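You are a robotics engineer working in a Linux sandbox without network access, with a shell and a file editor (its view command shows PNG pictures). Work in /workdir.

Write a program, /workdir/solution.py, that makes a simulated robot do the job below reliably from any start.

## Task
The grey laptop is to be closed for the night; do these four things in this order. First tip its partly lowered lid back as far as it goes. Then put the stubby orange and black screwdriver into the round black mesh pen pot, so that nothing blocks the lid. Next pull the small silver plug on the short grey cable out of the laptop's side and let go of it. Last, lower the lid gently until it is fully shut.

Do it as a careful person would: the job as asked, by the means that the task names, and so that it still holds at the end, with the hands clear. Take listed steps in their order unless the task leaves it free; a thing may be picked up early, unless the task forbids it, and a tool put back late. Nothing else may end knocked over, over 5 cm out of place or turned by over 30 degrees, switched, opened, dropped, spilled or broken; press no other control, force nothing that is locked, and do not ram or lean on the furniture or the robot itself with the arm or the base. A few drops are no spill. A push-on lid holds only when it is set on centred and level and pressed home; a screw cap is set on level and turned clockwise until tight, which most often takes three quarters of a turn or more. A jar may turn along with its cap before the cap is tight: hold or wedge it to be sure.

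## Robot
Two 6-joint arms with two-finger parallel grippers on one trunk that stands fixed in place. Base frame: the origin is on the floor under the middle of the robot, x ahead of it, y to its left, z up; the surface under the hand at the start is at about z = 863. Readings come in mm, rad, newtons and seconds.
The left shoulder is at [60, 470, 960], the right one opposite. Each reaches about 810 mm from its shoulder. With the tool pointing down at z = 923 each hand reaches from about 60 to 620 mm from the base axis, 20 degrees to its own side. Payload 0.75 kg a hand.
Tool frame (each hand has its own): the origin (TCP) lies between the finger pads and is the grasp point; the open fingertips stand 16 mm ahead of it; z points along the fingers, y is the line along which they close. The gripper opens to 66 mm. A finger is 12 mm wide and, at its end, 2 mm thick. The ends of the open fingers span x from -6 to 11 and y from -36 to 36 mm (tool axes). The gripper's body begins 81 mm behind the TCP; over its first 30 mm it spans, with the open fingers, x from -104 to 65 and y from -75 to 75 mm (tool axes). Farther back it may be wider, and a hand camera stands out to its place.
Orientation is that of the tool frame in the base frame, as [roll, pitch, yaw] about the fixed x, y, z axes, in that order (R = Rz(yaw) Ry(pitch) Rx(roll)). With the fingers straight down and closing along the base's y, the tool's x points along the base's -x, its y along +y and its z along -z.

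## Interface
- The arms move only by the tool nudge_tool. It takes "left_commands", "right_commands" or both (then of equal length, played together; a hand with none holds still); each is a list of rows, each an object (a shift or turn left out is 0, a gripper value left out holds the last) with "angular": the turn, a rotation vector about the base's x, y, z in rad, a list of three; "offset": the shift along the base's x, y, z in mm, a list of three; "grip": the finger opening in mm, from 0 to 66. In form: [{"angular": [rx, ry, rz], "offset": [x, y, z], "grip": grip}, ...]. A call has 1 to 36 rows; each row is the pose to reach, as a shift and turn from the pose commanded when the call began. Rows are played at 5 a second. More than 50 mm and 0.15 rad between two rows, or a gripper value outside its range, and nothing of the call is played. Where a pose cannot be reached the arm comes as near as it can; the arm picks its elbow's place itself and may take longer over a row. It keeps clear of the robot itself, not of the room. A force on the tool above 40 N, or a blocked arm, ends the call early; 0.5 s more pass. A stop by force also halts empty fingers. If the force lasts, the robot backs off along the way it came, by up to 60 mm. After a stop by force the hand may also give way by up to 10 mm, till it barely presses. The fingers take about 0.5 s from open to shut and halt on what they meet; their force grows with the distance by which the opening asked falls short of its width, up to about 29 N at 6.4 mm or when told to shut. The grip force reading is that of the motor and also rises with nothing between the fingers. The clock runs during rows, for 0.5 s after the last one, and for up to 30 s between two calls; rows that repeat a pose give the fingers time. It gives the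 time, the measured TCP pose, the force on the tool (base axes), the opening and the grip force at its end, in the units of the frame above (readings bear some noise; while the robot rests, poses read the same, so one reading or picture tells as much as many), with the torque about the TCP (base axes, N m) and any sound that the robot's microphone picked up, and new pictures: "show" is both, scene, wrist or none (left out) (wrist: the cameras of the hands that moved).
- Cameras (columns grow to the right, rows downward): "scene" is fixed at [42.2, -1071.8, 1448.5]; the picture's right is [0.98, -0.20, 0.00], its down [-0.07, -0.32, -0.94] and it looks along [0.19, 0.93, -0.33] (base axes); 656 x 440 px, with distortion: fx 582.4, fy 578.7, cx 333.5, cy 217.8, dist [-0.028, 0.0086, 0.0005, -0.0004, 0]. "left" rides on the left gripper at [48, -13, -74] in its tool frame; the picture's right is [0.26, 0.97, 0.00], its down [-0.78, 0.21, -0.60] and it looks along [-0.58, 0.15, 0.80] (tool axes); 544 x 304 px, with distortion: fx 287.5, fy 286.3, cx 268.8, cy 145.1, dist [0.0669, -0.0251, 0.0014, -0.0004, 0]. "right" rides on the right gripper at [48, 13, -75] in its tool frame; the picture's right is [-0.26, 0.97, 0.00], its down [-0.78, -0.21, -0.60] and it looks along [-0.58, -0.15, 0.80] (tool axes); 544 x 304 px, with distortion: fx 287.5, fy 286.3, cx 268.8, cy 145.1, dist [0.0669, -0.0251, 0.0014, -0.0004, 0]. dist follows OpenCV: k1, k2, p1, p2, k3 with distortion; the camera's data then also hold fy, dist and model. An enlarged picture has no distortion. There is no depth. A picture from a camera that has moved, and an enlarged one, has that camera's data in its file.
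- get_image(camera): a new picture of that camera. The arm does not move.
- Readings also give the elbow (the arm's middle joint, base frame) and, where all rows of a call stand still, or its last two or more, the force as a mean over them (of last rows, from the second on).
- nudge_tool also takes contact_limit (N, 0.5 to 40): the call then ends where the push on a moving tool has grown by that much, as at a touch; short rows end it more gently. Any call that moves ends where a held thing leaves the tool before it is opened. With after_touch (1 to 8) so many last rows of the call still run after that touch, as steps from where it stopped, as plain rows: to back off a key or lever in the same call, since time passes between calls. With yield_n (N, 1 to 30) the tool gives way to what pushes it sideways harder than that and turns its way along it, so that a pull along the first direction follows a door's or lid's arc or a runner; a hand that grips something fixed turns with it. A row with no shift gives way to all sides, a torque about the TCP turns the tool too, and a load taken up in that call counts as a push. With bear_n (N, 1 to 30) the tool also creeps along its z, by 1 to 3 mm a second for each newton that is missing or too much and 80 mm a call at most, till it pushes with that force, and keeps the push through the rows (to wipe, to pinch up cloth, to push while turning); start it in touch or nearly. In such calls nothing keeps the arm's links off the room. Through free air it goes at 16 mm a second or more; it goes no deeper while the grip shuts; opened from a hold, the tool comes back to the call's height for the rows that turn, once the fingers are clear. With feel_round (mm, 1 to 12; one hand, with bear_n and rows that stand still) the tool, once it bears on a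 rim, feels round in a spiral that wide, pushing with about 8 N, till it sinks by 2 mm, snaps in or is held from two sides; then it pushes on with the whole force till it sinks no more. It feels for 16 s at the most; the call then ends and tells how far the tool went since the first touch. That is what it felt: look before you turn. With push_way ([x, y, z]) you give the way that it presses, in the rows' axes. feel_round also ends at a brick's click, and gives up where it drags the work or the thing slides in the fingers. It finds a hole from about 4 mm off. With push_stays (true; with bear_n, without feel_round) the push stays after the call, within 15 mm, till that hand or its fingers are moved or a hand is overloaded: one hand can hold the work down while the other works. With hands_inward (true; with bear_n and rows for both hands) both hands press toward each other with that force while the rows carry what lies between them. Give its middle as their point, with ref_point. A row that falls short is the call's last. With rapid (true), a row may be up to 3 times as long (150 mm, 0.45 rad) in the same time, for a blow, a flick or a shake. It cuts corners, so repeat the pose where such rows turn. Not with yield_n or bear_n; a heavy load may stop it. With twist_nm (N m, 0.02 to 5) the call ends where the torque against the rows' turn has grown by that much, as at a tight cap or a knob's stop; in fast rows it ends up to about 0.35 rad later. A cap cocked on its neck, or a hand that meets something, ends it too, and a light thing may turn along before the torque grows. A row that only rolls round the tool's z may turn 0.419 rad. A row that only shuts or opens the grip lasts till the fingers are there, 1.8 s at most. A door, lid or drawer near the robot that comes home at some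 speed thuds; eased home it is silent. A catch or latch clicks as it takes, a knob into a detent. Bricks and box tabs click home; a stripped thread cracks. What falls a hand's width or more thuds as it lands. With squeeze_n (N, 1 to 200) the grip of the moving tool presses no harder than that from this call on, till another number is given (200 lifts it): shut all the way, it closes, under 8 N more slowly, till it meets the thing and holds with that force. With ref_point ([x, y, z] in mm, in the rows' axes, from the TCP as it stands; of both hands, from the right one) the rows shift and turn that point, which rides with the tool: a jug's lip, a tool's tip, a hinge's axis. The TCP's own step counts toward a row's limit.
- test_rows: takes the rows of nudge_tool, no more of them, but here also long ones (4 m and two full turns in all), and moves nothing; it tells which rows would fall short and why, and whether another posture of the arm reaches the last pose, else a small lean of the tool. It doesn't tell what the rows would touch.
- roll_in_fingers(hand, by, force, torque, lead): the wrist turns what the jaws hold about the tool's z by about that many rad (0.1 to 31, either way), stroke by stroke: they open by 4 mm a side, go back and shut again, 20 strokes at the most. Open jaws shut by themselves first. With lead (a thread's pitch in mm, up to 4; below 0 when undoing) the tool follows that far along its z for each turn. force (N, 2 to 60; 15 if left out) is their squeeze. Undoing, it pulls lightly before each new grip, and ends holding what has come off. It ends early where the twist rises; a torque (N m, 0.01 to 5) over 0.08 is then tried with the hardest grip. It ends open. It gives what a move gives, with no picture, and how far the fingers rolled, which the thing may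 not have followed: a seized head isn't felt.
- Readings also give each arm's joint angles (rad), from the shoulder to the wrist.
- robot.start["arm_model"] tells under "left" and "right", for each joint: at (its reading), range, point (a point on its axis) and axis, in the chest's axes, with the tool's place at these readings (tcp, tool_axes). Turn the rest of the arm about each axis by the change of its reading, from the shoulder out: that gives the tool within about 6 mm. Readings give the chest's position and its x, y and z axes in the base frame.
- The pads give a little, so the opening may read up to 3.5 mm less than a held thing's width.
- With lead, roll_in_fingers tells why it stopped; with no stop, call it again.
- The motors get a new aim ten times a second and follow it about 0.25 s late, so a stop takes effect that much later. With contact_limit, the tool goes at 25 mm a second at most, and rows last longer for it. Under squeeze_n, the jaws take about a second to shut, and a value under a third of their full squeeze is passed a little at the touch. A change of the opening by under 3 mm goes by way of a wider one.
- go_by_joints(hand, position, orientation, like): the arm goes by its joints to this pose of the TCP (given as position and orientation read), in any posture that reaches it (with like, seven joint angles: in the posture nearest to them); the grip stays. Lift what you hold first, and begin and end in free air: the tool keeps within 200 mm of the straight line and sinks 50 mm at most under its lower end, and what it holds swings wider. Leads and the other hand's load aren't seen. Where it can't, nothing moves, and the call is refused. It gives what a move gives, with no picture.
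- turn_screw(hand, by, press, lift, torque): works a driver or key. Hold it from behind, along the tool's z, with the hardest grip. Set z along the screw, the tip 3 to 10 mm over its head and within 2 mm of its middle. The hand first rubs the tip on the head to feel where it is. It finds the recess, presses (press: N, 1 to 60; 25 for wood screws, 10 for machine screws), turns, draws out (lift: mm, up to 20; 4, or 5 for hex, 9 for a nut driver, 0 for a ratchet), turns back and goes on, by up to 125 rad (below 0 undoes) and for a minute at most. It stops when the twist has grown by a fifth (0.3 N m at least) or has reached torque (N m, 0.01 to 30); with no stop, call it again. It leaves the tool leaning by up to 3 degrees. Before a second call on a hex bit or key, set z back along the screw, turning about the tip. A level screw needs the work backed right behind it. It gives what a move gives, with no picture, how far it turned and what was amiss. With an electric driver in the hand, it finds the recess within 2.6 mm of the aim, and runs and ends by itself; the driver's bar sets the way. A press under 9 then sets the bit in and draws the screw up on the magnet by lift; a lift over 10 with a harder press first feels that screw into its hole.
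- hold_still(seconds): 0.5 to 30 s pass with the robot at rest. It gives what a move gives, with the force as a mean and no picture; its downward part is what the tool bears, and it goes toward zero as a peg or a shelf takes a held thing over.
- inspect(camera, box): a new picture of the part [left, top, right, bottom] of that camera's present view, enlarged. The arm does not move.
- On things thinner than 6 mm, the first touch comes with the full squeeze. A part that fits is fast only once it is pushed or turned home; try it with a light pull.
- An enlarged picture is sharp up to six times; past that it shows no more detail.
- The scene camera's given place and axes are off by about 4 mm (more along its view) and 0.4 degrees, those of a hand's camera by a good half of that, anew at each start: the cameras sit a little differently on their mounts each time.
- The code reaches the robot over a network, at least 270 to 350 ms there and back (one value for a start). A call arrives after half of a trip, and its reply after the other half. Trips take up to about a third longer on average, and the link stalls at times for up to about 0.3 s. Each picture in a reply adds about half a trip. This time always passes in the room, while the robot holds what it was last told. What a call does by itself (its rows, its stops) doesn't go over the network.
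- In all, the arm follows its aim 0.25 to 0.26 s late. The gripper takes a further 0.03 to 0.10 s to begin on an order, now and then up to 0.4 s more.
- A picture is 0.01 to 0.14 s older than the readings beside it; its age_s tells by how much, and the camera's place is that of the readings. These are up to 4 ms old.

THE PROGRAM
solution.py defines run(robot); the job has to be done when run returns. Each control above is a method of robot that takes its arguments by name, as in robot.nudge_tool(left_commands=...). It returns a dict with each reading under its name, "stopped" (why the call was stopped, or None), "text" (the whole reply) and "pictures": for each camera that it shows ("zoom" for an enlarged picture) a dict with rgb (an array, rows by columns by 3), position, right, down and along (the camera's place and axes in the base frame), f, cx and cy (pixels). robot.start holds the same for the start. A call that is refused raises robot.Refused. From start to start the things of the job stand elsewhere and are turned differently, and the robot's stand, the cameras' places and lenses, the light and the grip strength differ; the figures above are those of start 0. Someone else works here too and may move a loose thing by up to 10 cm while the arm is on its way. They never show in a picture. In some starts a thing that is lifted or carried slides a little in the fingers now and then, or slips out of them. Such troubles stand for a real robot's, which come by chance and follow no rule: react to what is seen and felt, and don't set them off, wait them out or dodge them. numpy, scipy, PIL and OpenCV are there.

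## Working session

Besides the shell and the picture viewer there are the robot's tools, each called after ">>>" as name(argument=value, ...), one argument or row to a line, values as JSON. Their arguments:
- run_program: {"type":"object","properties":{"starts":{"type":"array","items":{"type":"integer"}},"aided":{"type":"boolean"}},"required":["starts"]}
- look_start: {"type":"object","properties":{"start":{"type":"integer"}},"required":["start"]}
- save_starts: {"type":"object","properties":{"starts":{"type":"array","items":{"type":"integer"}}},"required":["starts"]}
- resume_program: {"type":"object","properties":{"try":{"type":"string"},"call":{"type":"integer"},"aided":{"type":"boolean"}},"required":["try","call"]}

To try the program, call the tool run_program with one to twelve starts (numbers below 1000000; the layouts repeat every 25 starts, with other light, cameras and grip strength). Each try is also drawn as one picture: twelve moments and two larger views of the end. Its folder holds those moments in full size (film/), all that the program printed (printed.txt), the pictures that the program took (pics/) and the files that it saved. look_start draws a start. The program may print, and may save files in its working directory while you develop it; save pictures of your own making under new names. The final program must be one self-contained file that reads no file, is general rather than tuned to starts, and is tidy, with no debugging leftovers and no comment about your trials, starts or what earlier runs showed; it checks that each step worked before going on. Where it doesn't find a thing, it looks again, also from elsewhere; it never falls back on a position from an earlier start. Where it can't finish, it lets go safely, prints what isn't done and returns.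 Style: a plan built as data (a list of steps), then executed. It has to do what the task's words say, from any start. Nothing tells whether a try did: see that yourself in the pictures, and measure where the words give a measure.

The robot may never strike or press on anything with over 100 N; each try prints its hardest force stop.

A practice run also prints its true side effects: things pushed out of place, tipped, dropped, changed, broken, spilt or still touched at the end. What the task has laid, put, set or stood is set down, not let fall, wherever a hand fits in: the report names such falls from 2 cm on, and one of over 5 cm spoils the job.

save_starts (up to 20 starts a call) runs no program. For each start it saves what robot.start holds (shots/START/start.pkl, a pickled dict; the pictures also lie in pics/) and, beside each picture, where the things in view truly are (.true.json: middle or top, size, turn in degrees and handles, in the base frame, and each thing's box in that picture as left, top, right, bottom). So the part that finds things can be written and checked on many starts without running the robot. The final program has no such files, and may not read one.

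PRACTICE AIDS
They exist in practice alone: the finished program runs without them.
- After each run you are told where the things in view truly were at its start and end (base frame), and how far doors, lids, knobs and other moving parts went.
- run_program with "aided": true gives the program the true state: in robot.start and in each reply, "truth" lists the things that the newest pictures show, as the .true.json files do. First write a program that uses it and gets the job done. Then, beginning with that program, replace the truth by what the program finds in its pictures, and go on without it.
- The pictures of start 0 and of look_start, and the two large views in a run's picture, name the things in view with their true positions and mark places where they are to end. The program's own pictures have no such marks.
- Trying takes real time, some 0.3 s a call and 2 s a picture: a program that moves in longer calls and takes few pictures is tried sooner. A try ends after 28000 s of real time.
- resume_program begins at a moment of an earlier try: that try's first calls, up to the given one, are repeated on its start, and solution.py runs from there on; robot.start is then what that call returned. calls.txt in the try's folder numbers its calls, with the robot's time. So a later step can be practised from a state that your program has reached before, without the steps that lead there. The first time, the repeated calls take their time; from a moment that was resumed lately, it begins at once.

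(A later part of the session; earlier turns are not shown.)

>>> run_program(
  starts=[15,16,18,19,20,21,22,23,24,26,28,35],
)

```text
start 15: the program ran to its end; ended at 202 s after 97 calls; force stops 0; side effects: none; picture: runs/012_start15/film.png
truly, at the start (base frame, mm): laptop lid middle [425.0, 3.0, 975.0], turned to 70.0 degrees (shut 0.0, open 130.0); stubby screwdriver middle [393.0, -27.0, 893.0], turned 45.0 degrees; pen pot top [275.0, -223.0, 867.0], turned -90.0 degrees; silver adapter plug middle [480.0, -153.0, 870.0], turned 23.0 degrees; pen pot middle [275.0, -223.0, 912.0], turned -90.0 degrees; brown header bridge wire middle [270.0, -287.0, 899.0]; rear white controller jumper wire middle [322.0, -342.0, 933.0]; grey ground jumper wire middle [337.0, -336.0, 931.0]; orange hook clip jumper wire middle [272.0, -316.0, 899.0]; front white controller jumper wire middle [321.0, -346.0, 925.0]; right ctrl key middle [379.0, -94.0, 876.0], slid to -0.0 (shut 0.0, open 1.0); right alt key middle [370.0, -75.0, 876.0], slid to -0.0 (shut 0.0, open 1.0); violet controller jumper wire middle [353.0, -324.0, 916.0]; left arrow key middle [386.0, -112.0, 876.0], slid to -0.0 (shut 0.0, open 1.0); green controller jumper wire middle [344.0, -333.0, 919.0]; red supply jumper wire middle [326.0, -350.0, 926.0]
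truly, at the end (base frame, mm): laptop lid middle [361.0, -25.0, 880.0], turned to -0.0 degrees (shut 0.0, open 130.0); stubby screwdriver middle [276.0, -217.0, 906.0], turned 65.0 degrees; pen pot top [275.0, -223.0, 867.0], turned -91.0 degrees; silver adapter plug middle [493.0, -177.0, 867.0], turned 21.0 degrees; yellow sensor jumper wire middle [383.0, -420.0, 954.0]; orange link wire middle [305.0, -392.0, 924.0]; rear white controller jumper wire middle [322.0, -342.0, 933.0]; purple link wire middle [293.0, -386.0, 922.0]; tall yellow link wire middle [322.0, -379.0, 924.0]; red supply jumper wire middle [326.0, -350.0, 926.0]; front blue controller jumper wire middle [332.0, -351.0, 927.0]; orange sensor jumper wire middle [392.0, -423.0, 947.0]; front white controller jumper wire middle [321.0, -346.0, 925.0]; grey ground jumper wire middle [337.0, -336.0, 931.0]; teal controller jumper wire middle [323.0, -356.0, 920.0]; long blue link wire middle [351.0, -385.0, 924.0]
truly, parts that move: laptop lid turns from 0 (shut) to 130 (open) degrees: 70 at the start, -0 to 130 on the way, -0 at the end; right ctrl key slides from 0 (shut) to 1 (open) mm: -0 at the start, -0 to -0 on the way, -0 at the end; right alt key slides from 0 (shut) to 1 (open) mm: -0 at the start, -0 to -0 on the way, -0 at the end; left arrow key slides from 0 (shut) to 1 (open) mm: -0 at the start, -0 to -0 on the way, -0 at the end; menu key slides from 0 (shut) to 1 (open) mm: -0 at the start, -0 to -0 on the way, -0 at the end; left alt key slides from 0 (shut) to 1 (open) mm: -0 at the start, -0 to -0 on the way, -0 at the end; space key slides from 0 (shut) to 1 (open) mm: -0 at the start, -0 to -0 on the way, -0 at the end; c key slides from 0 (shut) to 1 (open) mm: -0 at the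 start, -0 to -0 on the way, -0 at the end

start 16: the program ran to its end; ended at 798 s after 387 calls; force stops 0; side effects: none; picture: runs/012_start16/film.png
truly, at the start (base frame, mm): laptop lid middle [475.0, 53.0, 975.0], turned to 70.0 degrees (shut 0.0, open 130.0); stubby screwdriver middle [379.0, 8.0, 892.0], turned -83.0 degrees; pen pot top [325.0, -173.0, 867.0], turned -90.0 degrees; silver adapter plug middle [530.0, -103.0, 870.0], turned 23.0 degrees; pen pot middle [325.0, -173.0, 912.0], turned -90.0 degrees; brown header bridge wire middle [320.0, -237.0, 899.0]; rear white controller jumper wire middle [372.0, -292.0, 933.0]; orange hook clip jumper wire middle [322.0, -266.0, 899.0]; grey ground jumper wire middle [387.0, -286.0, 931.0]; front white controller jumper wire middle [371.0, -296.0, 925.0]; red supply jumper wire middle [376.0, -300.0, 926.0]; front blue controller jumper wire middle [382.0, -301.0, 927.0]; brown header bridge's front pin middle [310.0, -268.0, 888.0], turned -63.0 degrees; red hook clip middle [301.0, -231.0, 874.0], turned -97.0 degrees; orange signal jumper wire middle [388.0, -294.0, 922.0]; green controller jumper wire middle [394.0, -283.0, 919.0]
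truly, at the end (base frame, mm): laptop lid middle [410.0, 25.0, 880.0], turned to -0.0 degrees (shut 0.0, open 130.0); stubby screwdriver middle [324.0, -170.0, 906.0], turned 57.0 degrees; pen pot top [322.0, -175.0, 867.0], turned -83.0 degrees; silver adapter plug middle [541.0, -124.0, 867.0], turned 22.0 degrees; orange link wire middle [355.0, -342.0, 924.0]; purple link wire middle [343.0, -336.0, 922.0]; yellow sensor jumper wire middle [433.0, -370.0, 954.0]; tall yellow link wire middle [372.0, -329.0, 924.0]; rear white controller jumper wire middle [372.0, -292.0, 933.0]; orange sensor jumper wire middle [442.0, -373.0, 947.0]; red supply jumper wire middle [376.0, -300.0, 926.0]; front white controller jumper wire middle [371.0, -296.0, 925.0]; front blue controller jumper wire middle [382.0, -301.0, 927.0]; long blue link wire middle [401.0, -335.0, 924.0]; teal controller jumper wire middle [373.0, -306.0, 920.0]; teal link wire middle [391.0, -381.0, 909.0]
truly, parts that move: laptop lid turns from 0 (shut) to 130 (open) degrees: 70 at the start, -0 to 130 on the way, -0 at the end; space key slides from 0 (shut) to 1 (open) mm: -0 at the start, -0 to -0 on the way, -0 at the end; menu key slides from 0 (shut) to 1 (open) mm: -0 at the start, -0 to -0 on the way, -0 at the end; v key slides from 0 (shut) to 1 (open) mm: -0 at the start, -0 to -0 on the way, -0 at the end; b key slides from 0 (shut) to 1 (open) mm: -0 at the start, -0 to -0 on the way, -0 at the end; c key slides from 0 (shut) to 1 (open) mm: -0 at the start, -0 to -0 on the way, -0 at the end; n key slides from 0 (shut) to 1 (open) mm: -0 at the start, -0 to -0 on the way, -0 at the end; right alt key slides from 0 (shut) to 1 (open) mm: -0 at the start, -0 to -0 on the way, -0 at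 the end

start 18: the program ran to its end; ended at 268 s after 120 calls; force stops 0; side effects: none; picture: runs/012_start18/film.png
truly, at the start (base frame, mm): laptop lid middle [425.0, 53.0, 975.0], turned to 70.0 degrees (shut 0.0, open 130.0); stubby screwdriver middle [331.0, 32.0, 892.0], turned -119.0 degrees; pen pot top [275.0, -173.0, 867.0], turned -90.0 degrees; silver adapter plug middle [480.0, -103.0, 870.0], turned 23.0 degrees; pen pot middle [275.0, -173.0, 912.0], turned -90.0 degrees; rear white controller jumper wire middle [322.0, -292.0, 933.0]; brown header bridge wire middle [270.0, -237.0, 899.0]; grey ground jumper wire middle [337.0, -286.0, 931.0]; front white controller jumper wire middle [321.0, -296.0, 925.0]; red supply jumper wire middle [326.0, -300.0, 926.0]; front blue controller jumper wire middle [332.0, -301.0, 927.0]; orange hook clip jumper wire middle [272.0, -266.0, 899.0]; green controller jumper wire middle [345.0, -283.0, 919.0]; orange signal jumper wire middle [338.0, -294.0, 922.0]; fn key middle [300.0, 139.0, 876.0], slid to -0.0 (shut 0.0, open 1.0); violet controller jumper wire middle [353.0, -274.0, 916.0]
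truly, at the end (base frame, mm): laptop lid middle [361.0, 25.0, 880.0], turned to -0.0 degrees (shut 0.0, open 130.0); stubby screwdriver middle [279.0, -169.0, 906.0], turned 52.0 degrees; pen pot top [275.0, -173.0, 867.0], turned -90.0 degrees; silver adapter plug middle [494.0, -128.0, 867.0], turned 21.0 degrees; yellow sensor jumper wire middle [383.0, -370.0, 954.0]; orange link wire middle [306.0, -342.0, 924.0]; ring mint middle [443.0, -454.0, 990.0], turned -90.0 degrees; orange sensor jumper wire middle [392.0, -373.0, 947.0]; purple link wire middle [293.0, -336.0, 922.0]; tall yellow link wire middle [322.0, -329.0, 924.0]; violet sensor jumper wire middle [401.0, -365.0, 944.0]; rear white controller jumper wire middle [322.0, -292.0, 933.0]; long blue link wire middle [351.0, -335.0, 924.0]; grey sensor jumper wire middle [409.0, -368.0, 943.0]; red supply jumper wire middle [326.0, -300.0, 926.0]; front blue controller jumper wire middle [332.0, -301.0, 927.0]
truly, parts that move: laptop lid turns from 0 (shut) to 130 (open) degrees: 70 at the start, -0 to 130 on the way, -0 at the end; fn key slides from 0 (shut) to 1 (open) mm: -0 at the start, -0 to -0 on the way, -0 at the end; space key slides from 0 (shut) to 1 (open) mm: 0.3 at the start, -0 to 0.5 on the way, -0 at the end; menu key slides from 0 (shut) to 1 (open) mm: -0 at the start, -0 to -0 on the way, -0 at the end; b key slides from 0 (shut) to 1 (open) mm: -0 at the start, -0 to -0 on the way, -0 at the end; n key slides from 0 (shut) to 1 (open) mm: -0 at the start, -0 to -0 on the way, -0 at the end; right alt key slides from 0 (shut) to 1 (open) mm: -0 at the start, -0 to -0 on the way, -0 at the end; c key slides from 0 (shut) to 1 (open) mm: -0 at the start, -0 to -0 on the way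, -0 at the end

start 19: the program ran to its end; ended at 288 s after 134 calls; force stops 0; side effects: none; picture: runs/012_start19/film.png
truly, at the start (base frame, mm): laptop lid middle [475.0, 53.0, 975.0], turned to 70.0 degrees (shut 0.0, open 130.0); stubby screwdriver middle [358.0, -15.0, 892.0], turned 170.0 degrees; pen pot top [325.0, -173.0, 867.0], turned -90.0 degrees; silver adapter plug middle [530.0, -103.0, 870.0], turned 23.0 degrees; pen pot middle [325.0, -173.0, 912.0], turned -90.0 degrees; brown header bridge wire middle [320.0, -237.0, 899.0]; rear white controller jumper wire middle [372.0, -292.0, 933.0]; orange hook clip jumper wire middle [322.0, -266.0, 899.0]; grey ground jumper wire middle [387.0, -286.0, 931.0]; front white controller jumper wire middle [371.0, -296.0, 925.0]; red supply jumper wire middle [376.0, -300.0, 926.0]; front blue controller jumper wire middle [382.0, -301.0, 927.0]; brown header bridge's rear pin middle [315.0, -266.0, 888.0], turned -63.0 degrees; brown header bridge's front pin middle [310.0, -268.0, 888.0], turned -63.0 degrees; rear white controller jumper's controller pin middle [326.0, -260.0, 888.0], turned -63.0 degrees; red supply jumper's controller pin middle [335.0, -255.0, 888.0], turned -63.0 degrees
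truly, at the end (base frame, mm): laptop lid middle [411.0, 25.0, 880.0], turned to -0.0 degrees (shut 0.0, open 130.0); stubby screwdriver middle [328.0, -168.0, 906.0], turned 58.0 degrees; pen pot top [325.0, -173.0, 867.0], turned -90.0 degrees; silver adapter plug middle [543.0, -127.0, 867.0], turned 21.0 degrees; orange link wire middle [356.0, -342.0, 924.0]; purple link wire middle [343.0, -336.0, 922.0]; yellow sensor jumper wire middle [433.0, -370.0, 954.0]; tall yellow link wire middle [372.0, -329.0, 924.0]; rear white controller jumper wire middle [372.0, -292.0, 933.0]; orange sensor jumper wire middle [442.0, -373.0, 947.0]; red supply jumper wire middle [376.0, -300.0, 926.0]; front white controller jumper wire middle [371.0, -296.0, 925.0]; front blue controller jumper wire middle [382.0, -301.0, 927.0]; long blue link wire middle [401.0, -335.0, 924.0]; teal controller jumper wire middle [373.0, -306.0, 920.0]; teal link wire middle [391.0, -381.0, 909.0]
truly, parts that move: laptop lid turns from 0 (shut) to 130 (open) degrees: 70 at the start, -0 to 130 on the way, -0 at the end; space key slides from 0 (shut) to 1 (open) mm: -0 at the start, -0 to -0 on the way, -0 at the end; menu key slides from 0 (shut) to 1 (open) mm: -0 at the start, -0 to -0 on the way, -0 at the end; v key slides from 0 (shut) to 1 (open) mm: -0 at the start, -0 to -0 on the way, -0 at the end; n key slides from 0 (shut) to 1 (open) mm: -0 at the start, -0 to -0 on the way, -0 at the end; right alt key slides from 0 (shut) to 1 (open) mm: -0 at the start, -0 to -0 on the way, -0 at the end; c key slides from 0 (shut) to 1 (open) mm: -0 at the start, -0 to -0 on the way, -0 at the end; m key slides from 0 (shut) to 1 (open) mm: -0 at the start, -0 to -0 on the way, -0 at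 the end

start 20: the program ran to its end; ended at 251 s after 117 calls; force stops 0; side effects: none; picture: runs/012_start20/film.png
truly, at the start (base frame, mm): laptop lid middle [425.0, 103.0, 975.0], turned to 70.0 degrees (shut 0.0, open 130.0); stubby screwdriver middle [282.0, 151.0, 892.0], turned -124.0 degrees; pen pot top [275.0, -123.0, 867.0], turned -90.0 degrees; silver adapter plug middle [480.0, -53.0, 870.0], turned 23.0 degrees; ring mint middle [443.0, -404.0, 990.0], turned -90.0 degrees; cardboard shuttle plate middle [465.0, -435.0, 990.0], turned to -0.0 degrees (shut -60.0, open 110.0); cardboard mint feeder middle [478.0, -456.0, 985.0], turned -90.0 degrees; yellow sensor jumper wire middle [383.0, -320.0, 954.0]; orange sensor jumper wire middle [392.0, -323.0, 947.0]; brown servo wire middle [369.0, -506.0, 896.0]; red servo wire middle [369.0, -509.0, 896.0]; yellow servo wire middle [370.0, -512.0, 895.0]; violet sensor jumper wire middle [401.0, -315.0, 944.0]; grey sensor jumper wire middle [409.0, -318.0, 943.0]; teal link wire middle [341.0, -331.0, 909.0]; teal servo jumper wire middle [337.0, -401.0, 882.0]
truly, at the end (base frame, mm): laptop lid middle [360.0, 75.0, 880.0], turned to -0.0 degrees (shut 0.0, open 130.0); stubby screwdriver middle [278.0, -119.0, 906.0], turned 76.0 degrees; pen pot top [277.0, -125.0, 867.0], turned -92.0 degrees; silver adapter plug middle [492.0, -79.0, 867.0], turned 22.0 degrees; ring mint middle [443.0, -404.0, 990.0], turned -90.0 degrees; yellow sensor jumper wire middle [383.0, -320.0, 954.0]; orange sensor jumper wire middle [392.0, -323.0, 947.0]; cardboard shuttle plate middle [465.0, -435.0, 990.0], turned to -0.0 degrees (shut -60.0, open 110.0); cardboard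 mint feeder middle [478.0, -456.0, 985.0], turned -90.0 degrees; orange link wire middle [306.0, -292.0, 924.0]; violet sensor jumper wire middle [401.0, -315.0, 944.0]; purple link wire middle [293.0, -286.0, 922.0]; grey sensor jumper wire middle [409.0, -318.0, 943.0]; teal link wire middle [341.0, -331.0, 909.0]; tall yellow link wire middle [322.0, -279.0, 924.0]; long blue link wire middle [351.0, -285.0, 924.0]
truly, parts that move: laptop lid turns from 0 (shut) to 130 (open) degrees: 70 at the start, -0 to 130 on the way, -0 at the end; cardboard shuttle plate turns from -60 (shut) to 110 (open) degrees: -0 at the start, -0 to -0 on the way, -0 at the end; space key slides from 0 (shut) to 1 (open) mm: -0 at the start, -0 to -0 on the way, -0 at the end; right alt key slides from 0 (shut) to 1 (open) mm: -0 at the start, -0 to -0 on the way, -0 at the end; b key slides from 0 (shut) to 1 (open) mm: -0 at the start, -0 to -0 on the way, -0 at the end; n key slides from 0 (shut) to 1 (open) mm: -0 at the start, -0 to -0 on the way, -0 at the end; v key slides from 0 (shut) to 1 (open) mm: -0 at the start, -0 to -0 on the way, -0 at the end; menu key slides from 0 (shut) to 1 (open) mm: -0 at the start, -0 to -0 on the way, -0 at the end

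start 21: the program ran to its end; ended at 691 s after 344 calls; force stops 0; side effects: none; picture: runs/012_start21/film.png
truly, at the start (base frame, mm): laptop lid middle [475.0, 3.0, 975.0], turned to 70.0 degrees (shut 0.0, open 130.0); stubby screwdriver middle [411.0, -121.0, 892.0], turned -141.0 degrees; pen pot top [325.0, -223.0, 867.0], turned -90.0 degrees; silver adapter plug middle [530.0, -153.0, 870.0], turned 23.0 degrees; pen pot middle [325.0, -223.0, 912.0], turned -90.0 degrees; rear white controller jumper wire middle [372.0, -342.0, 933.0]; grey ground jumper wire middle [387.0, -336.0, 931.0]; brown header bridge wire middle [320.0, -287.0, 899.0]; front white controller jumper wire middle [371.0, -346.0, 925.0]; red supply jumper wire middle [376.0, -350.0, 926.0]; front blue controller jumper wire middle [382.0, -351.0, 927.0]; orange hook clip jumper wire middle [322.0, -316.0, 899.0]; orange signal jumper wire middle [388.0, -344.0, 922.0]; green controller jumper wire middle [395.0, -333.0, 919.0]; violet controller jumper wire middle [403.0, -324.0, 916.0]; teal controller jumper wire middle [373.0, -356.0, 920.0]
truly, at the end (base frame, mm): laptop lid middle [569.0, 43.0, 955.0], turned to 130.0 degrees (shut 0.0, open 130.0); stubby screwdriver middle [411.0, -121.0, 892.0], turned -140.0 degrees; silver adapter plug middle [530.0, -153.0, 870.0], turned 23.0 degrees; purple link wire middle [343.0, -386.0, 922.0]; orange link wire middle [356.0, -392.0, 924.0]; rear white controller jumper wire middle [372.0, -342.0, 933.0]; tall yellow link wire middle [372.0, -379.0, 924.0]; yellow sensor jumper wire middle [433.0, -420.0, 954.0]; red supply jumper wire middle [376.0, -350.0, 926.0]; front white controller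 jumper wire middle [371.0, -346.0, 925.0]; front blue controller jumper wire middle [382.0, -351.0, 927.0]; grey ground jumper wire middle [387.0, -336.0, 931.0]; teal controller jumper wire middle [373.0, -356.0, 920.0]; long blue link wire middle [401.0, -385.0, 924.0]; lilac link wire middle [378.0, -361.0, 916.0]; orange signal jumper wire middle [388.0, -344.0, 922.0]
truly, parts that move: laptop lid turns from 0 (shut) to 130 (open) degrees: 70 at the start, 70 to 130 on the way, 130 at the end; menu key slides from 0 (shut) to 1 (open) mm: -0 at the start, -0 to -0 on the way, -0 at the end; left alt key slides from 0 (shut) to 1 (open) mm: -0 at the start, -0 to -0 on the way, -0 at the end; x key slides from 0 (shut) to 1 (open) mm: -0 at the start, -0 to -0 on the way, -0 at the end; c key slides from 0 (shut) to 1 (open) mm: -0 at the start, -0 to -0 on the way, -0 at the end; space key slides from 0 (shut) to 1 (open) mm: -0 at the start, -0 to -0 on the way, -0 at the end; left ctrl key slides from 0 (shut) to 1 (open) mm: -0 at the start, -0 to -0 on the way, -0 at the end; z key slides from 0 (shut) to 1 (open) mm: -0 at the start, -0 to -0 on the way, -0 at the end
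Stopped: the check kept failing. Not done: put the screwdriver into the pen pot, pull the plug, shut the lid.

start 22: the program ran to its end; ended at 251 s after 113 calls; force stops 0; side effects: none; picture: runs/012_start22/film.png
truly, at the start (base frame, mm): laptop lid middle [475.0, 53.0, 975.0], turned to 70.0 degrees (shut 0.0, open 130.0); stubby screwdriver middle [360.0, 32.0, 892.0], turned -84.0 degrees; pen pot top [325.0, -173.0, 867.0], turned -90.0 degrees; silver adapter plug middle [530.0, -103.0, 870.0], turned 23.0 degrees; pen pot middle [325.0, -173.0, 912.0], turned -90.0 degrees; brown header bridge wire middle [320.0, -237.0, 899.0]; rear white controller jumper wire middle [372.0, -292.0, 933.0]; orange hook clip jumper wire middle [322.0, -266.0, 899.0]; grey ground jumper wire middle [387.0, -286.0, 931.0]; front white controller jumper wire middle [371.0, -296.0, 925.0]; red supply jumper wire middle [376.0, -300.0, 926.0]; rear white controller jumper's controller pin middle [326.0, -260.0, 888.0], turned -63.0 degrees; red supply jumper's controller pin middle [335.0, -255.0, 888.0], turned -63.0 degrees; front blue controller jumper wire middle [382.0, -301.0, 927.0]; teal controller jumper's controller pin middle [340.0, -253.0, 888.0], turned -63.0 degrees; brown header bridge's rear pin middle [315.0, -266.0, 888.0], turned -63.0 degrees
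truly, at the end (base frame, mm): laptop lid middle [410.0, 25.0, 880.0], turned to -0.0 degrees (shut 0.0, open 130.0); stubby screwdriver middle [328.0, -168.0, 906.0], turned 55.0 degrees; silver adapter plug middle [542.0, -128.0, 867.0], turned 22.0 degrees; orange link wire middle [356.0, -342.0, 924.0]; purple link wire middle [343.0, -336.0, 922.0]; yellow sensor jumper wire middle [433.0, -370.0, 954.0]; tall yellow link wire middle [372.0, -329.0, 924.0]; rear white controller jumper wire middle [372.0, -292.0, 933.0]; orange sensor jumper wire middle [442.0, -373.0, 947.0]; red supply jumper wire middle [376.0, -300.0, 926.0]; long blue link wire middle [401.0, -335.0, 924.0]; front blue controller jumper wire middle [382.0, -301.0, 927.0]; front white controller jumper wire middle [371.0, -296.0, 925.0]; teal link wire middle [391.0, -381.0, 909.0]; teal controller jumper wire middle [373.0, -306.0, 920.0]; ring mint middle [493.0, -454.0, 990.0], turned -90.0 degrees
truly, parts that move: laptop lid turns from 0 (shut) to 130 (open) degrees: 70 at the start, -0 to 130 on the way, -0 at the end; space key slides from 0 (shut) to 1 (open) mm: -0 at the start, -0 to -0 on the way, -0 at the end; menu key slides from 0 (shut) to 1 (open) mm: -0 at the start, -0 to -0 on the way, -0 at the end; v key slides from 0 (shut) to 1 (open) mm: -0 at the start, -0 to -0 on the way, -0 at the end; b key slides from 0 (shut) to 1 (open) mm: -0 at the start, -0 to -0 on the way, -0 at the end; c key slides from 0 (shut) to 1 (open) mm: -0 at the start, -0 to -0 on the way, -0 at the end; n key slides from 0 (shut) to 1 (open) mm: -0 at the start, -0 to -0 on the way, -0 at the end; left alt key slides from 0 (shut) to 1 (open) mm: -0 at the start, -0 to -0 on the way, -0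 at the end

start 23: the program ran to its end; ended at 207 s after 97 calls; force stops 0; side effects: none; picture: runs/012_start23/film.png
truly, at the start (base frame, mm): laptop lid middle [475.0, 53.0, 975.0], turned to 70.0 degrees (shut 0.0, open 130.0); stubby screwdriver middle [419.0, -50.0, 892.0], turned -8.0 degrees; pen pot top [325.0, -173.0, 867.0], turned -90.0 degrees; silver adapter plug middle [530.0, -103.0, 870.0], turned 23.0 degrees; pen pot middle [325.0, -173.0, 912.0], turned -90.0 degrees; brown header bridge wire middle [320.0, -237.0, 899.0]; rear white controller jumper wire middle [372.0, -292.0, 933.0]; orange hook clip jumper wire middle [322.0, -266.0, 899.0]; grey ground jumper wire middle [387.0, -286.0, 931.0]; front white controller jumper wire middle [371.0, -296.0, 925.0]; red supply jumper's controller pin middle [335.0, -256.0, 888.0], turned -63.0 degrees; teal controller jumper's controller pin middle [340.0, -253.0, 888.0], turned -63.0 degrees; grey ground jumper's controller pin middle [346.0, -250.0, 888.0], turned -63.0 degrees; front white controller jumper's controller pin middle [321.0, -262.0, 888.0], turned -63.0 degrees; red supply jumper wire middle [376.0, -300.0, 926.0]; brown header bridge's rear pin middle [315.0, -266.0, 888.0], turned -63.0 degrees
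truly, at the end (base frame, mm): laptop lid middle [410.0, 25.0, 880.0], turned to -0.0 degrees (shut 0.0, open 130.0); stubby screwdriver middle [331.0, -172.0, 906.0], turned 8.0 degrees; pen pot top [325.0, -173.0, 867.0], turned -90.0 degrees; silver adapter plug middle [542.0, -128.0, 867.0], turned 22.0 degrees; orange link wire middle [355.0, -342.0, 924.0]; purple link wire middle [343.0, -336.0, 922.0]; yellow sensor jumper wire middle [433.0, -370.0, 954.0]; tall yellow link wire middle [372.0, -329.0, 924.0]; rear white controller jumper wire middle [372.0, -292.0, 933.0]; orange sensor jumper wire middle [442.0, -373.0, 947.0]; red supply jumper wire middle [376.0, -300.0, 926.0]; front white controller jumper wire middle [371.0, -296.0, 925.0]; front blue controller jumper wire middle [382.0, -301.0, 927.0]; long blue link wire middle [401.0, -335.0, 924.0]; teal controller jumper wire middle [373.0, -306.0, 920.0]; teal link wire middle [391.0, -381.0, 909.0]
truly, parts that move: laptop lid turns from 0 (shut) to 130 (open) degrees: 70 at the start, -0 to 130 on the way, -0 at the end; space key slides from 0 (shut) to 1 (open) mm: -0 at the start, -0 to -0 on the way, -0 at the end; menu key slides from 0 (shut) to 1 (open) mm: -0 at the start, -0 to -0 on the way, -0 at the end; b key slides from 0 (shut) to 1 (open) mm: -0 at the start, -0 to -0 on the way, -0 at the end; v key slides from 0 (shut) to 1 (open) mm: -0 at the start, -0 to -0 on the way, -0 at the end; n key slides from 0 (shut) to 1 (open) mm: -0 at the start, -0 to -0 on the way, -0 at the end; c key slides from 0 (shut) to 1 (open) mm: -0 at the start, -0 to -0 on the way, -0 at the end; right alt key slides from 0 (shut) to 1 (open) mm: -0 at the start, -0 to -0 on the way, -0 at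 the end

start 24: the program ran to its end; ended at 1395 s after 576 calls; force stops 0; side effects: stubby screwdriver is still touched; picture: runs/012_start24/film.png
truly, at the start (base frame, mm): laptop lid middle [425.0, 53.0, 975.0], turned to 70.0 degrees (shut 0.0, open 130.0); stubby screwdriver middle [352.0, -91.0, 892.0], turned -92.0 degrees; pen pot top [275.0, -173.0, 867.0], turned -90.0 degrees; silver adapter plug middle [480.0, -103.0, 870.0], turned 23.0 degrees; ring mint middle [443.0, -454.0, 990.0], turned -90.0 degrees; cardboard shuttle plate middle [465.0, -485.0, 990.0], turned to -0.0 degrees (shut -60.0, open 110.0); cardboard mint feeder middle [478.0, -506.0, 985.0], turned -90.0 degrees; yellow sensor jumper wire middle [383.0, -370.0, 954.0]; orange sensor jumper wire middle [392.0, -373.0, 947.0]; violet sensor jumper wire middle [401.0, -365.0, 944.0]; grey sensor jumper wire middle [409.0, -368.0, 943.0]; orange link wire middle [306.0, -342.0, 924.0]; teal link wire middle [341.0, -381.0, 909.0]; purple link wire middle [293.0, -336.0, 922.0]; tall yellow link wire middle [322.0, -329.0, 924.0]; long blue link wire middle [351.0, -335.0, 924.0]
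truly, at the end (base frame, mm): laptop lid middle [519.0, 93.0, 955.0], turned to 130.0 degrees (shut 0.0, open 130.0); stubby screwdriver middle [145.0, -12.0, 842.0], turned 65.0 degrees; pen pot top [275.0, -173.0, 867.0], turned -90.0 degrees; silver adapter plug middle [480.0, -103.0, 870.0], turned 23.0 degrees; yellow sensor jumper wire middle [383.0, -370.0, 954.0]; orange link wire middle [306.0, -342.0, 924.0]; orange sensor jumper wire middle [392.0, -373.0, 947.0]; ring mint middle [443.0, -454.0, 990.0], turned -90.0 degrees; purple link wire middle [293.0, -336.0, 922.0]; tall yellow link wire middle [322.0, -329.0, 924.0]; violet sensor jumper wire middle [401.0, -365.0, 944.0]; rear white controller jumper wire middle [322.0, -292.0, 933.0]; long blue link wire middle [351.0, -335.0, 924.0]; grey sensor jumper wire middle [409.0, -368.0, 943.0]; red supply jumper wire middle [326.0, -300.0, 926.0]; front blue controller jumper wire middle [332.0, -301.0, 927.0]
truly, parts that move: laptop lid turns from 0 (shut) to 130 (open) degrees: 70 at the start, 70 to 130 on the way, 130 at the end; cardboard shuttle plate turns from -60 (shut) to 110 (open) degrees: -0 at the start, -0 to -0 on the way, -0 at the end; space key slides from 0 (shut) to 1 (open) mm: -0 at the start, -0 to -0 on the way, -0 at the end; menu key slides from 0 (shut) to 1 (open) mm: -0 at the start, -0 to -0 on the way, -0 at the end; left shift key slides from 0 (shut) to 1 (open) mm: -0 at the start, -0 to -0 on the way, -0 at the end; slash key slides from 0 (shut) to 1 (open) mm: -0 at the start, -0 to -0 on the way, -0 at the end; caps key slides from 0 (shut) to 1 (open) mm: -0 at the start, -0 to -0 on the way, -0 at the end; tab key slides from 0 (shut) to 1 (open) mm: -0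 at the start, -0 to -0 on the way, -0 at the end
Stopped: the check kept failing. Not done: put the screwdriver into the pen pot, pull the plug, shut the lid.

start 26: the program ran to its end; ended at 252 s after 115 calls; force stops 0; side effects: none; picture: runs/012_start26/film.png
truly, at the start (base frame, mm): laptop lid middle [425.0, 53.0, 975.0], turned to 70.0 degrees (shut 0.0, open 130.0); stubby screwdriver middle [344.0, -21.0, 892.0], turned 128.0 degrees; pen pot top [275.0, -173.0, 867.0], turned -90.0 degrees; silver adapter plug middle [480.0, -103.0, 870.0], turned 23.0 degrees; pen pot middle [275.0, -173.0, 912.0], turned -90.0 degrees; brown header bridge wire middle [270.0, -237.0, 899.0]; rear white controller jumper wire middle [322.0, -292.0, 933.0]; grey ground jumper wire middle [337.0, -286.0, 931.0]; front white controller jumper wire middle [321.0, -296.0, 925.0]; red supply jumper wire middle [326.0, -300.0, 926.0]; orange hook clip jumper wire middle [272.0, -266.0, 899.0]; front blue controller jumper wire middle [332.0, -301.0, 927.0]; green controller jumper wire middle [345.0, -283.0, 919.0]; orange signal jumper wire middle [338.0, -294.0, 922.0]; violet controller jumper wire middle [353.0, -274.0, 916.0]; brown controller jumper wire middle [350.0, -285.0, 917.0]
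truly, at the end (base frame, mm): laptop lid middle [360.0, 25.0, 880.0], turned to -0.0 degrees (shut 0.0, open 130.0); stubby screwdriver middle [274.0, -167.0, 906.0], turned 101.0 degrees; pen pot top [275.0, -173.0, 867.0], turned -90.0 degrees; silver adapter plug middle [493.0, -129.0, 867.0], turned 21.0 degrees; yellow sensor jumper wire middle [383.0, -370.0, 954.0]; orange link wire middle [306.0, -342.0, 924.0]; purple link wire middle [293.0, -336.0, 922.0]; orange sensor jumper wire middle [392.0, -373.0, 947.0]; ring mint middle [443.0, -454.0, 990.0], turned -90.0 degrees; tall yellow link wire middle [322.0, -329.0, 924.0]; rear white controller jumper wire middle [322.0, -292.0, 933.0]; violet sensor jumper wire middle [401.0, -365.0, 944.0]; long blue link wire middle [351.0, -335.0, 924.0]; red supply jumper wire middle [326.0, -300.0, 926.0]; front blue controller jumper wire middle [332.0, -301.0, 927.0]; grey sensor jumper wire middle [409.0, -368.0, 943.0]
truly, parts that move: laptop lid turns from 0 (shut) to 130 (open) degrees: 70 at the start, -0 to 130 on the way, -0 at the end; space key slides from 0 (shut) to 1 (open) mm: -0 at the start, -0 to -0 on the way, -0 at the end; menu key slides from 0 (shut) to 1 (open) mm: -0 at the start, -0 to -0 on the way, -0 at the end; v key slides from 0 (shut) to 1 (open) mm: -0 at the start, -0 to -0 on the way, -0 at the end; b key slides from 0 (shut) to 1 (open) mm: -0 at the start, -0 to -0 on the way, -0 at the end; c key slides from 0 (shut) to 1 (open) mm: -0 at the start, -0 to -0 on the way, -0 at the end; n key slides from 0 (shut) to 1 (open) mm: -0 at the start, -0 to -0 on the way, -0 at the end; left alt key slides from 0 (shut) to 1 (open) mm: -0 at the start, -0 to -0 on the way, -0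 at the end

start 28: the program ran to its end; ended at 196 s after 91 calls; force stops 0; side effects: none; picture: runs/012_start28/film.png
truly, at the start (base frame, mm): laptop lid middle [425.0, 103.0, 975.0], turned to 70.0 degrees (shut 0.0, open 130.0); stubby screwdriver middle [292.0, 125.0, 892.0], turned 111.0 degrees; pen pot top [275.0, -123.0, 867.0], turned -90.0 degrees; silver adapter plug middle [480.0, -53.0, 870.0], turned 23.0 degrees; ring mint middle [443.0, -404.0, 990.0], turned -90.0 degrees; cardboard shuttle plate middle [465.0, -435.0, 990.0], turned to -0.0 degrees (shut -60.0, open 110.0); cardboard mint feeder middle [478.0, -456.0, 985.0], turned -90.0 degrees; yellow sensor jumper wire middle [383.0, -320.0, 954.0]; orange sensor jumper wire middle [392.0, -323.0, 947.0]; brown servo wire middle [369.0, -506.0, 896.0]; red servo wire middle [369.0, -509.0, 896.0]; yellow servo wire middle [370.0, -512.0, 895.0]; violet sensor jumper wire middle [401.0, -315.0, 944.0]; grey sensor jumper wire middle [409.0, -318.0, 943.0]; teal link wire middle [341.0, -331.0, 909.0]; teal servo jumper wire middle [337.0, -401.0, 882.0]
truly, at the end (base frame, mm): laptop lid middle [360.0, 75.0, 880.0], turned to -0.0 degrees (shut 0.0, open 130.0); stubby screwdriver middle [277.0, -121.0, 906.0], turned 72.0 degrees; pen pot top [276.0, -127.0, 867.0], turned -88.0 degrees; silver adapter plug middle [492.0, -76.0, 867.0], turned 22.0 degrees; ring mint middle [443.0, -404.0, 990.0], turned -90.0 degrees; yellow sensor jumper wire middle [383.0, -320.0, 954.0]; cardboard shuttle plate middle [465.0, -435.0, 990.0], turned to -0.0 degrees (shut -60.0, open 110.0); orange sensor jumper wire middle [392.0, -323.0, 947.0]; cardboard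 mint feeder middle [478.0, -456.0, 985.0], turned -90.0 degrees; orange link wire middle [306.0, -292.0, 924.0]; violet sensor jumper wire middle [401.0, -315.0, 944.0]; purple link wire middle [293.0, -286.0, 922.0]; grey sensor jumper wire middle [409.0, -318.0, 943.0]; teal link wire middle [341.0, -331.0, 909.0]; tall yellow link wire middle [322.0, -279.0, 924.0]; long blue link wire middle [351.0, -285.0, 924.0]
truly, parts that move: laptop lid turns from 0 (shut) to 130 (open) degrees: 70 at the start, -0 to 130 on the way, -0 at the end; cardboard shuttle plate turns from -60 (shut) to 110 (open) degrees: -0 at the start, -0 to -0 on the way, -0 at the end; space key slides from 0 (shut) to 1 (open) mm: -0 at the start, -0 to -0 on the way, -0 at the end; menu key slides from 0 (shut) to 1 (open) mm: -0 at the start, -0 to -0 on the way, -0 at the end; b key slides from 0 (shut) to 1 (open) mm: -0 at the start, -0 to -0 on the way, -0 at the end; v key slides from 0 (shut) to 1 (open) mm: -0 at the start, -0 to -0 on the way, -0 at the end; n key slides from 0 (shut) to 1 (open) mm: -0 at the start, -0 to -0 on the way, -0 at the end; c key slides from 0 (shut) to 1 (open) mm: -0 at the start, -0 to -0 on the way, -0 at the end

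start 35: the program ran to its end; ended at 891 s after 333 calls; force stops 0; side effects: none; picture: runs/012_start35/film.png
truly, at the start (base frame, mm): laptop lid middle [425.0, 103.0, 975.0], turned to 70.0 degrees (shut 0.0, open 130.0); stubby screwdriver middle [308.0, 31.0, 892.0], turned 26.0 degrees; pen pot top [275.0, -123.0, 867.0], turned -90.0 degrees; silver adapter plug middle [480.0, -53.0, 870.0], turned 23.0 degrees; ring mint middle [443.0, -404.0, 990.0], turned -90.0 degrees; cardboard shuttle plate middle [465.0, -435.0, 990.0], turned to -0.0 degrees (shut -60.0, open 110.0); cardboard mint feeder middle [478.0, -456.0, 985.0], turned -90.0 degrees; yellow sensor jumper wire middle [383.0, -320.0, 954.0]; orange sensor jumper wire middle [392.0, -323.0, 947.0]; brown servo wire middle [369.0, -506.0, 896.0]; red servo wire middle [369.0, -509.0, 896.0]; yellow servo wire middle [370.0, -512.0, 895.0]; violet sensor jumper wire middle [401.0, -315.0, 944.0]; grey sensor jumper wire middle [409.0, -318.0, 943.0]; teal link wire middle [341.0, -331.0, 909.0]; teal servo jumper wire middle [337.0, -401.0, 882.0]
truly, at the end (base frame, mm): laptop lid middle [360.0, 75.0, 880.0], turned to -0.0 degrees (shut 0.0, open 130.0); stubby screwdriver middle [279.0, -119.0, 906.0], turned 50.0 degrees; pen pot top [275.0, -123.0, 867.0], turned -90.0 degrees; silver adapter plug middle [492.0, -75.0, 867.0], turned 22.0 degrees; ring mint middle [443.0, -404.0, 990.0], turned -90.0 degrees; yellow sensor jumper wire middle [383.0, -320.0, 954.0]; cardboard shuttle plate middle [465.0, -435.0, 990.0], turned to -0.0 degrees (shut -60.0, open 110.0); orange sensor jumper wire middle [392.0, -323.0, 947.0]; cardboard mint feeder middle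 [478.0, -456.0, 985.0], turned -90.0 degrees; orange link wire middle [306.0, -292.0, 924.0]; violet sensor jumper wire middle [401.0, -315.0, 944.0]; purple link wire middle [293.0, -286.0, 922.0]; grey sensor jumper wire middle [409.0, -318.0, 943.0]; teal link wire middle [341.0, -331.0, 909.0]; tall yellow link wire middle [322.0, -279.0, 924.0]; long blue link wire middle [351.0, -285.0, 924.0]
truly, parts that move: laptop lid turns from 0 (shut) to 130 (open) degrees: 70 at the start, -0 to 130 on the way, -0 at the end; cardboard shuttle plate turns from -60 (shut) to 110 (open) degrees: -0 at the start, -0 to -0 on the way, -0 at the end; menu key slides from 0 (shut) to 1 (open) mm: -0 at the start, -0 to -0 on the way, -0 at the end; left alt key slides from 0 (shut) to 1 (open) mm: -0 at the start, -0 to -0 on the way, -0 at the end; x key slides from 0 (shut) to 1 (open) mm: -0 at the start, -0 to -0 on the way, -0 at the end; c key slides from 0 (shut) to 1 (open) mm: -0 at the start, -0 to -0 on the way, -0 at the end; space key slides from 0 (shut) to 1 (open) mm: -0 at the start, -0 to -0 on the way, -0 at the end; left ctrl key slides from 0 (shut) to 1 (open) mm: -0 at the start, -0 to -0 on the way, -0 at the end
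```

```bash
cd /workdir && for s in 16 35 21 24; do python3 dev/dig.py 012_start$s | cut -c1-900 | head -5; done
```

```text
012_start16 
  TIP0 lap[512, 73, 863, 23, 71] l[181,180,179] pushed[-2.9,-1.8,2.7] lid130.5(0.24) lid130.2(0.24) 
  PUT0 r[196,196,196] pot(-261,-149 0.44/0.25) sd(-136,6,70° 0.83) GRASP r38 sd(-133,26,260° 0.84) sd(-136,6,69° 0.83) GRASP r38 sd(-139,26,271° 0.86) sd(-136,6,70° 0.83) GRASP r38 sd(-134,26,260° 0.84) sd(-136,6,69° 0.83) GRASP r38 sd(-132,26,258° 0.84) sd(-136,6,70° 0.83) GRASP r38 sd(-136,27,266° 0.86) sd(-136,6,70° 0.83) GRASP r38 sd(-133,26,259° 0.81) pot(-260,-149 0.39/0.16) orangeinpot[0.0] 
  PUT1 sd(-136,6,69° 0.82) GRASP r38 sd(-132,26,258° 0.83) sd(-136,6,68° 0.83) GRASP r38 sd(-129,25,251° 0.82) sd(-136,6,69° 0.83) GRASP r38 sd(-134,25,262° 0.86) sd(-137,6,69° 0.83) GRASP r38 sd(-132,25,257° 0.84) sd(-136,6,70° 0.83) GRASP r38 sd(-130,26,255° 0.82) sd(-136,6,70° 0.83) GRASP r38 sd(-130,25,255° 0.85) pot(-260,-149 0.41/0.17) orangeinpot[0.0] 
  PUT2 sd(-137,6,70° 0.82) GRASP r38 sd(-129,24,250° 0.78) sd(-137,6,70° 0.82) GRASP r38 sd(-140,27,270° 0.83) sd(-137,6,70° 0.83) GRASP r38 sd(-125,23,242° 0.80) sd(-136,6,69° 0.83) GRASP r38 sd(-143,30,281° 0.82) sd(-137,6,71° 0.83) GRASP r38 sd(-131,26,256° 0.81) sd(-136,6,69° 0.83) GRASP r38 sd(-133,25,260° 0.85) pot(-260,-149 0.38/0.16) orangeinpot[0.0] 
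012_start35 
  TIP0 lap[459, 156, 863, 21, 71] l[152,152,153] pushed[-2.0,-3.3,1.9] lid130.5(0.21) lid130.2(0.23) 
  PUT0 r[178,176,178] JUMP38:7 pot(-260,-150 0.50/0.23) sd(-138,-17,184° 0.76) GRASP l0>y85,59° nofix sd(-203,-25,2° 0.89) sd(-138,-17,185° 0.75) GRASP l0>y85,59° nofix sd(-203,-25,3° 0.89) sd(-138,-18,184° 0.72) GRASP l0>y85,59° nofix sd(-203,-24,0° 0.89) sd(-138,-18,184° 0.68) GRASP l0>y85,59° nofix sd(-203,-24,362° 0.88) sd(-138,-16,186° 0.69) GRASP l0>y85,59° nofix sd(-203,-24,1° 0.89) sd(-138,-17,185° 0.73) GRASP l0>y85,59° nofix sd(-203,-25,2° 0.89) pot(-260,-149 0.41/0.12) orangeinpot[0.0] 
  PUT1 sd(-138,-17,185° 0.76) GRASP l0>y85,59° nofix sd(-204,-25,3° 0.90) sd(-138,-17,185° 0.74) GRASP l0>y85,59° nofix sd(-203,-24,1° 0.90) sd(-138,-17,185° 0.75) GRASP l0>y85,59° nofix sd(-204,-25,2° 0.90) sd(-138,-16,186° 0.76) GRASP l0>y85,59° nofix sd(-203,-25,2° 0.90) sd(-138,-18,184° 0.75) GRASP l0>y85,59° nofix sd(-202,-23,0° 0.90) sd(-138,-16,185° 0.74) GRASP l0>y85,59° nofix sd(-203,-23,0° 0.89) pot(-260,-149 0.42/0.12) orangeinpot[0.0] 
  PUT2 sd(-138,-18,184° 0.68) GRASP l0>y85,59° nofix sd(-203,-22,357° 0.89) sd(-138,-16,187° 0.69) GRASP l0>y85,59° nofix sd(-203,-26,3° 0.90) sd(-138,-17,184° 0.72) GRASP l0>y85,59° nofix sd(-203,-25,2° 0.89) sd(-138,-16,186° 0.73) GRASP l0>y85,59° nofix sd(-203,-25,3° 0.89) sd(-138,-18,184° 0.75) GRASP l0>y85,59° nofix sd(-203,-25,2° 0.90) sd(-138,-17,184° 0.73) GRASP l0>y85,59° nofix sd(-203,-25,3° 0.88) pot(-260,-149 0.42/0.12) orangeinpot[0.0] 
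012_start21 
  TIP0 lap[516, 30, 863, 23, 71] l[164,163,162] pushed[-4.9,-2.5,3.9] lid131.0(0.20) lid130.8(0.22) 
  PUT0 r[175,173,172] pot(-260,-149 0.45/0.22) sd(-110,-79,194° 0.83) GRASP r0f>y85,59° sd(-128,-86,13° 0.82) sd(-110,-80,192° 0.83) GRASP r0f>y85,59° sd(-128,-85,9° 0.81) sd(-110,-78,195° 0.84) GRASP r0f>y85,59° sd(-128,-84,13° 0.81) sd(-110,-79,194° 0.82) GRASP r0f>y85,59° sd(-128,-86,13° 0.81) sd(-111,-77,196° 0.83) GRASP r0f>y85,59° sd(-111,-80,195° 0.78) sd(-129,-85,7° 0.84) sd(-110,-79,194° 0.83) GRASP r0f>y85,59° sd(-128,-86,9° 0.82) pot(-260,-149 0.42/0.17) orangeinpot[0.0] 
  PUT1 sd(-110,-79,194° 0.83) GRASP r0f>y85,59° sd(-128,-85,10° 0.80) sd(-110,-79,194° 0.84) GRASP r0f>y85,59° sd(-128,-84,10° 0.81) sd(-110,-79,195° 0.83) GRASP r0f>y85,59° sd(-128,-84,9° 0.81) sd(-110,-79,195° 0.83) GRASP r0f>y85,59° sd(-128,-86,10° 0.82) sd(-110,-78,195° 0.83) GRASP r0f>y85,59° sd(-128,-84,10° 0.81) sd(-110,-78,195° 0.83) GRASP r0f>y85,59° sd(-128,-84,10° 0.81) pot(-260,-148 0.42/0.17) orangeinpot[0.0] 
  PUT2 sd(-110,-78,195° 0.84) GRASP r0f>y85,59° sd(-127,-88,17° 0.80) sd(-110,-78,196° 0.83) GRASP r0f>y85,59° sd(-128,-84,10° 0.81) sd(-110,-79,194° 0.84) GRASP r0f>y85,59° sd(-128,-84,7° 0.81) sd(-111,-79,195° 0.83) GRASP r0f>y85,59° sd(-128,-84,9° 0.82) sd(-110,-79,194° 0.83) GRASP r0f>y85,59° sd(-128,-84,12° 0.81) sd(-111,-78,197° 0.83) GRASP r0f>y85,59° sd(-128,-85,10° 0.81) pot(-261,-148 0.42/0.17) orangeinpot[0.0] 
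012_start24 
  TIP0 lap[451, 63, 863, 22, 71] l[175,177,175] pushed[-2.6,-2.0,1.1] lid130.5(0.23) lid130.2(0.24) 
  PUT0 r[187,186,187] pot(-261,-149 0.44/0.18) sd(-144,-74,247° 0.85) GRASP r0>y50,119° nofix sd(-143,-75,242° 0.91) nofix sd(-143,-76,242° 0.91) atpick[-0.2,0.8,-1.6] sd(-177,51,119° 0.85) GRASP r38 nofix sd(-176,47,117° 0.89) nofix sd(-175,47,118° 0.91) atpick[0.0,-1.0,-0.3] **#70 ['stopped in row 8 (right hand): the held thing left the tool; the commanded pose is now the measured one']** pot(-260,-149 0.37/0.16) orangeinpot[0.0] 
  PUT1 sd-None sd-None sd-None sd-None sd(-312,88,313° 0.75) GRASP r0>y15,59° nofix sd(-341,44,40° 0.81) sd-None sd-None sd-None sd-None sd(-315,85,321° 0.79) GRASP r0>y50,99° nofix sd(-320,55,234° 0.69) sd-None sd-None sd-None sd-None sd(-299,73,177° 0.77) GRASP r0>y15,59° nofix sd(-326,30,45° 0.87) sd-None sd-None sd-None sd-None sd(-322,79,335° 0.84) GRASP r0>y15,59° nofix sd-None sd-None sd-None sd-None sd-None sd(-314,87,313° 0.75) GRASP r0>y50,99° nofix sd(-321,56,232° 0.74) sd-None sd-None sd-None sd-None sd(-300,72,177° 0.75) GRASP r0>y50,119° nofix sd(-328,31,40° 0.87) pot(-261,-149 0.40/0.13) orangeinpot[0.0] 
  PUT2 sd-None sd-None sd-None sd-None sd(-315,84,321° 0.81) GRASP r0>y50,119° nofix sd(-322,55,237° 0.69) sd-None sd-None sd-None sd-None sd(-300,73,180° 0.78) GRASP r0>y50,80° nofix sd(-328,31,42° 0.87) sd-None sd-None sd-None sd-None sd(-315,86,316° 0.81) GRASP r0>y50,59° nofix sd(-321,55,231° 0.75) sd-None sd-None sd-None sd-None sd(-302,71,186° 0.87) GRASP r0>y50,59° nofix sd(-327,29,45° 0.85) sd-None sd-None sd-None sd-None sd(-319,80,330° 0.79) GRASP r0>y50,80° nofix sd-None sd-None sd-None sd-None sd-None sd(-303,70,194° 0.83) GRASP r0>y50,99° nofix sd(-277,70,209° 0.78) pot(-261,-149 0.39/0.12) orangeinpot[0.0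] 
```

```bash
cd /workdir && grep -n -B8 -A6 "#70 " runs/012_start24/dbg.txt | cut -c1-200; ls runs/012_start24/film; cat dev/mont.py
```

```text
93-  fix right pic 084_right False [0. 0. 0.] [0. 0. 0.] (18.3, [(63, [1.0, -1.0]), (63, [1.0, -1.0]), (45, [1.0, -20.0])])
94-screwdriver Screwdriver(hold=array([-175.31,   47.31,   29.3 ]), azimuth=2.0707963267948966) 0.907
95-   #65 145.5 r 5 [-173.8   43.5   35.5] w 48.9 F [4.4, 4.9, 6.1] 
96-at pick [ 0.03 -1.04 -0.26]
97-   #66 147.0 r 3 [-173.6   43.1   35.1] w 35.7 F [-4.2, -5.5, 0.6] 
98-   #67 148.4 r 3 [-172.6   42.8   41.3] w 35.7 F [1.0, 3.0, -8.3] 
99-   #68 149.9 r 3 [-172.7   42.7   42. ] w 34.9 F [-6.1, -10.2, -5.0] 
100-   #69 151.5 r 4 [-173.1   44.4   69.8] w 34.9 F [-1.3, -2.8, -9.9] 
101:   #70 153.8 r 15 [-226.4  -55.2  129.5] w 0.0 F [-12.5, -15.6, -5.5] ODD ['stopped in row 8 (right hand): the held thing left the tool; the commanded pose is now the measured one']
102-   #71 155.2 r 3 [-224.4  -52.1  129.5] w 65.7 F [-6.3, -7.3, -3.1] 
103-   #72 158.5 r 12 [-264.5 -133.   223.4] w 65.7 F [7.2, 8.8, -0.6] 
104-  fix right pic 095_right True [-0.74 -0.38  1.34] [ 0.17  0.08 -0.27] (21.599999999999998, [(61, [1.0, 0.0]), (61, [1.0, 0.0]), (42, [1.0, 19.0])])
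105-pot [-260. -149.    5.] 0.372 [0.41787186, 0.302097] 0.162
106-orange in pot 0.0
107-STEP put the screwdriver into the pen pot 1
00_0s.png
01_49s.png
02_88s.png
03_148s.png
04_213s.png
05_340s.png
06_475s.png
07_695s.png
08_817s.png
09_1012s.png
10_1182s.png
11_1395s.png
import sys,glob
from PIL import Image, ImageDraw
def mont(files,cols=3,out='/tmp/m.png',scale=1.0,label=True):
    ims=[Image.open(f).convert('RGB') if isinstance(f,str) else Image.fromarray(f) for f in files]
    ims=[m.resize((int(m.width*scale),int(m.height*scale)),Image.LANCZOS) for m in ims]
    w=max(m.width for m in ims);h=max(m.height for m in ims)
    M=Image.new('RGB',(w*cols,h*((len(ims)+cols-1)//cols)))
    for i,m in enumerate(ims):
        if label and isinstance(files[i],str): ImageDraw.Draw(m).text((3,3),'/'.join(files[i].split('/')[-3::2]),fill=(255,255,0))
        M.paste(m,(i%cols*w,i//cols*h))
    M.save(out)
if __name__=='__main__': mont(sys.argv[3:],int(sys.argv[1]),scale=float(sys.argv[2]))
```

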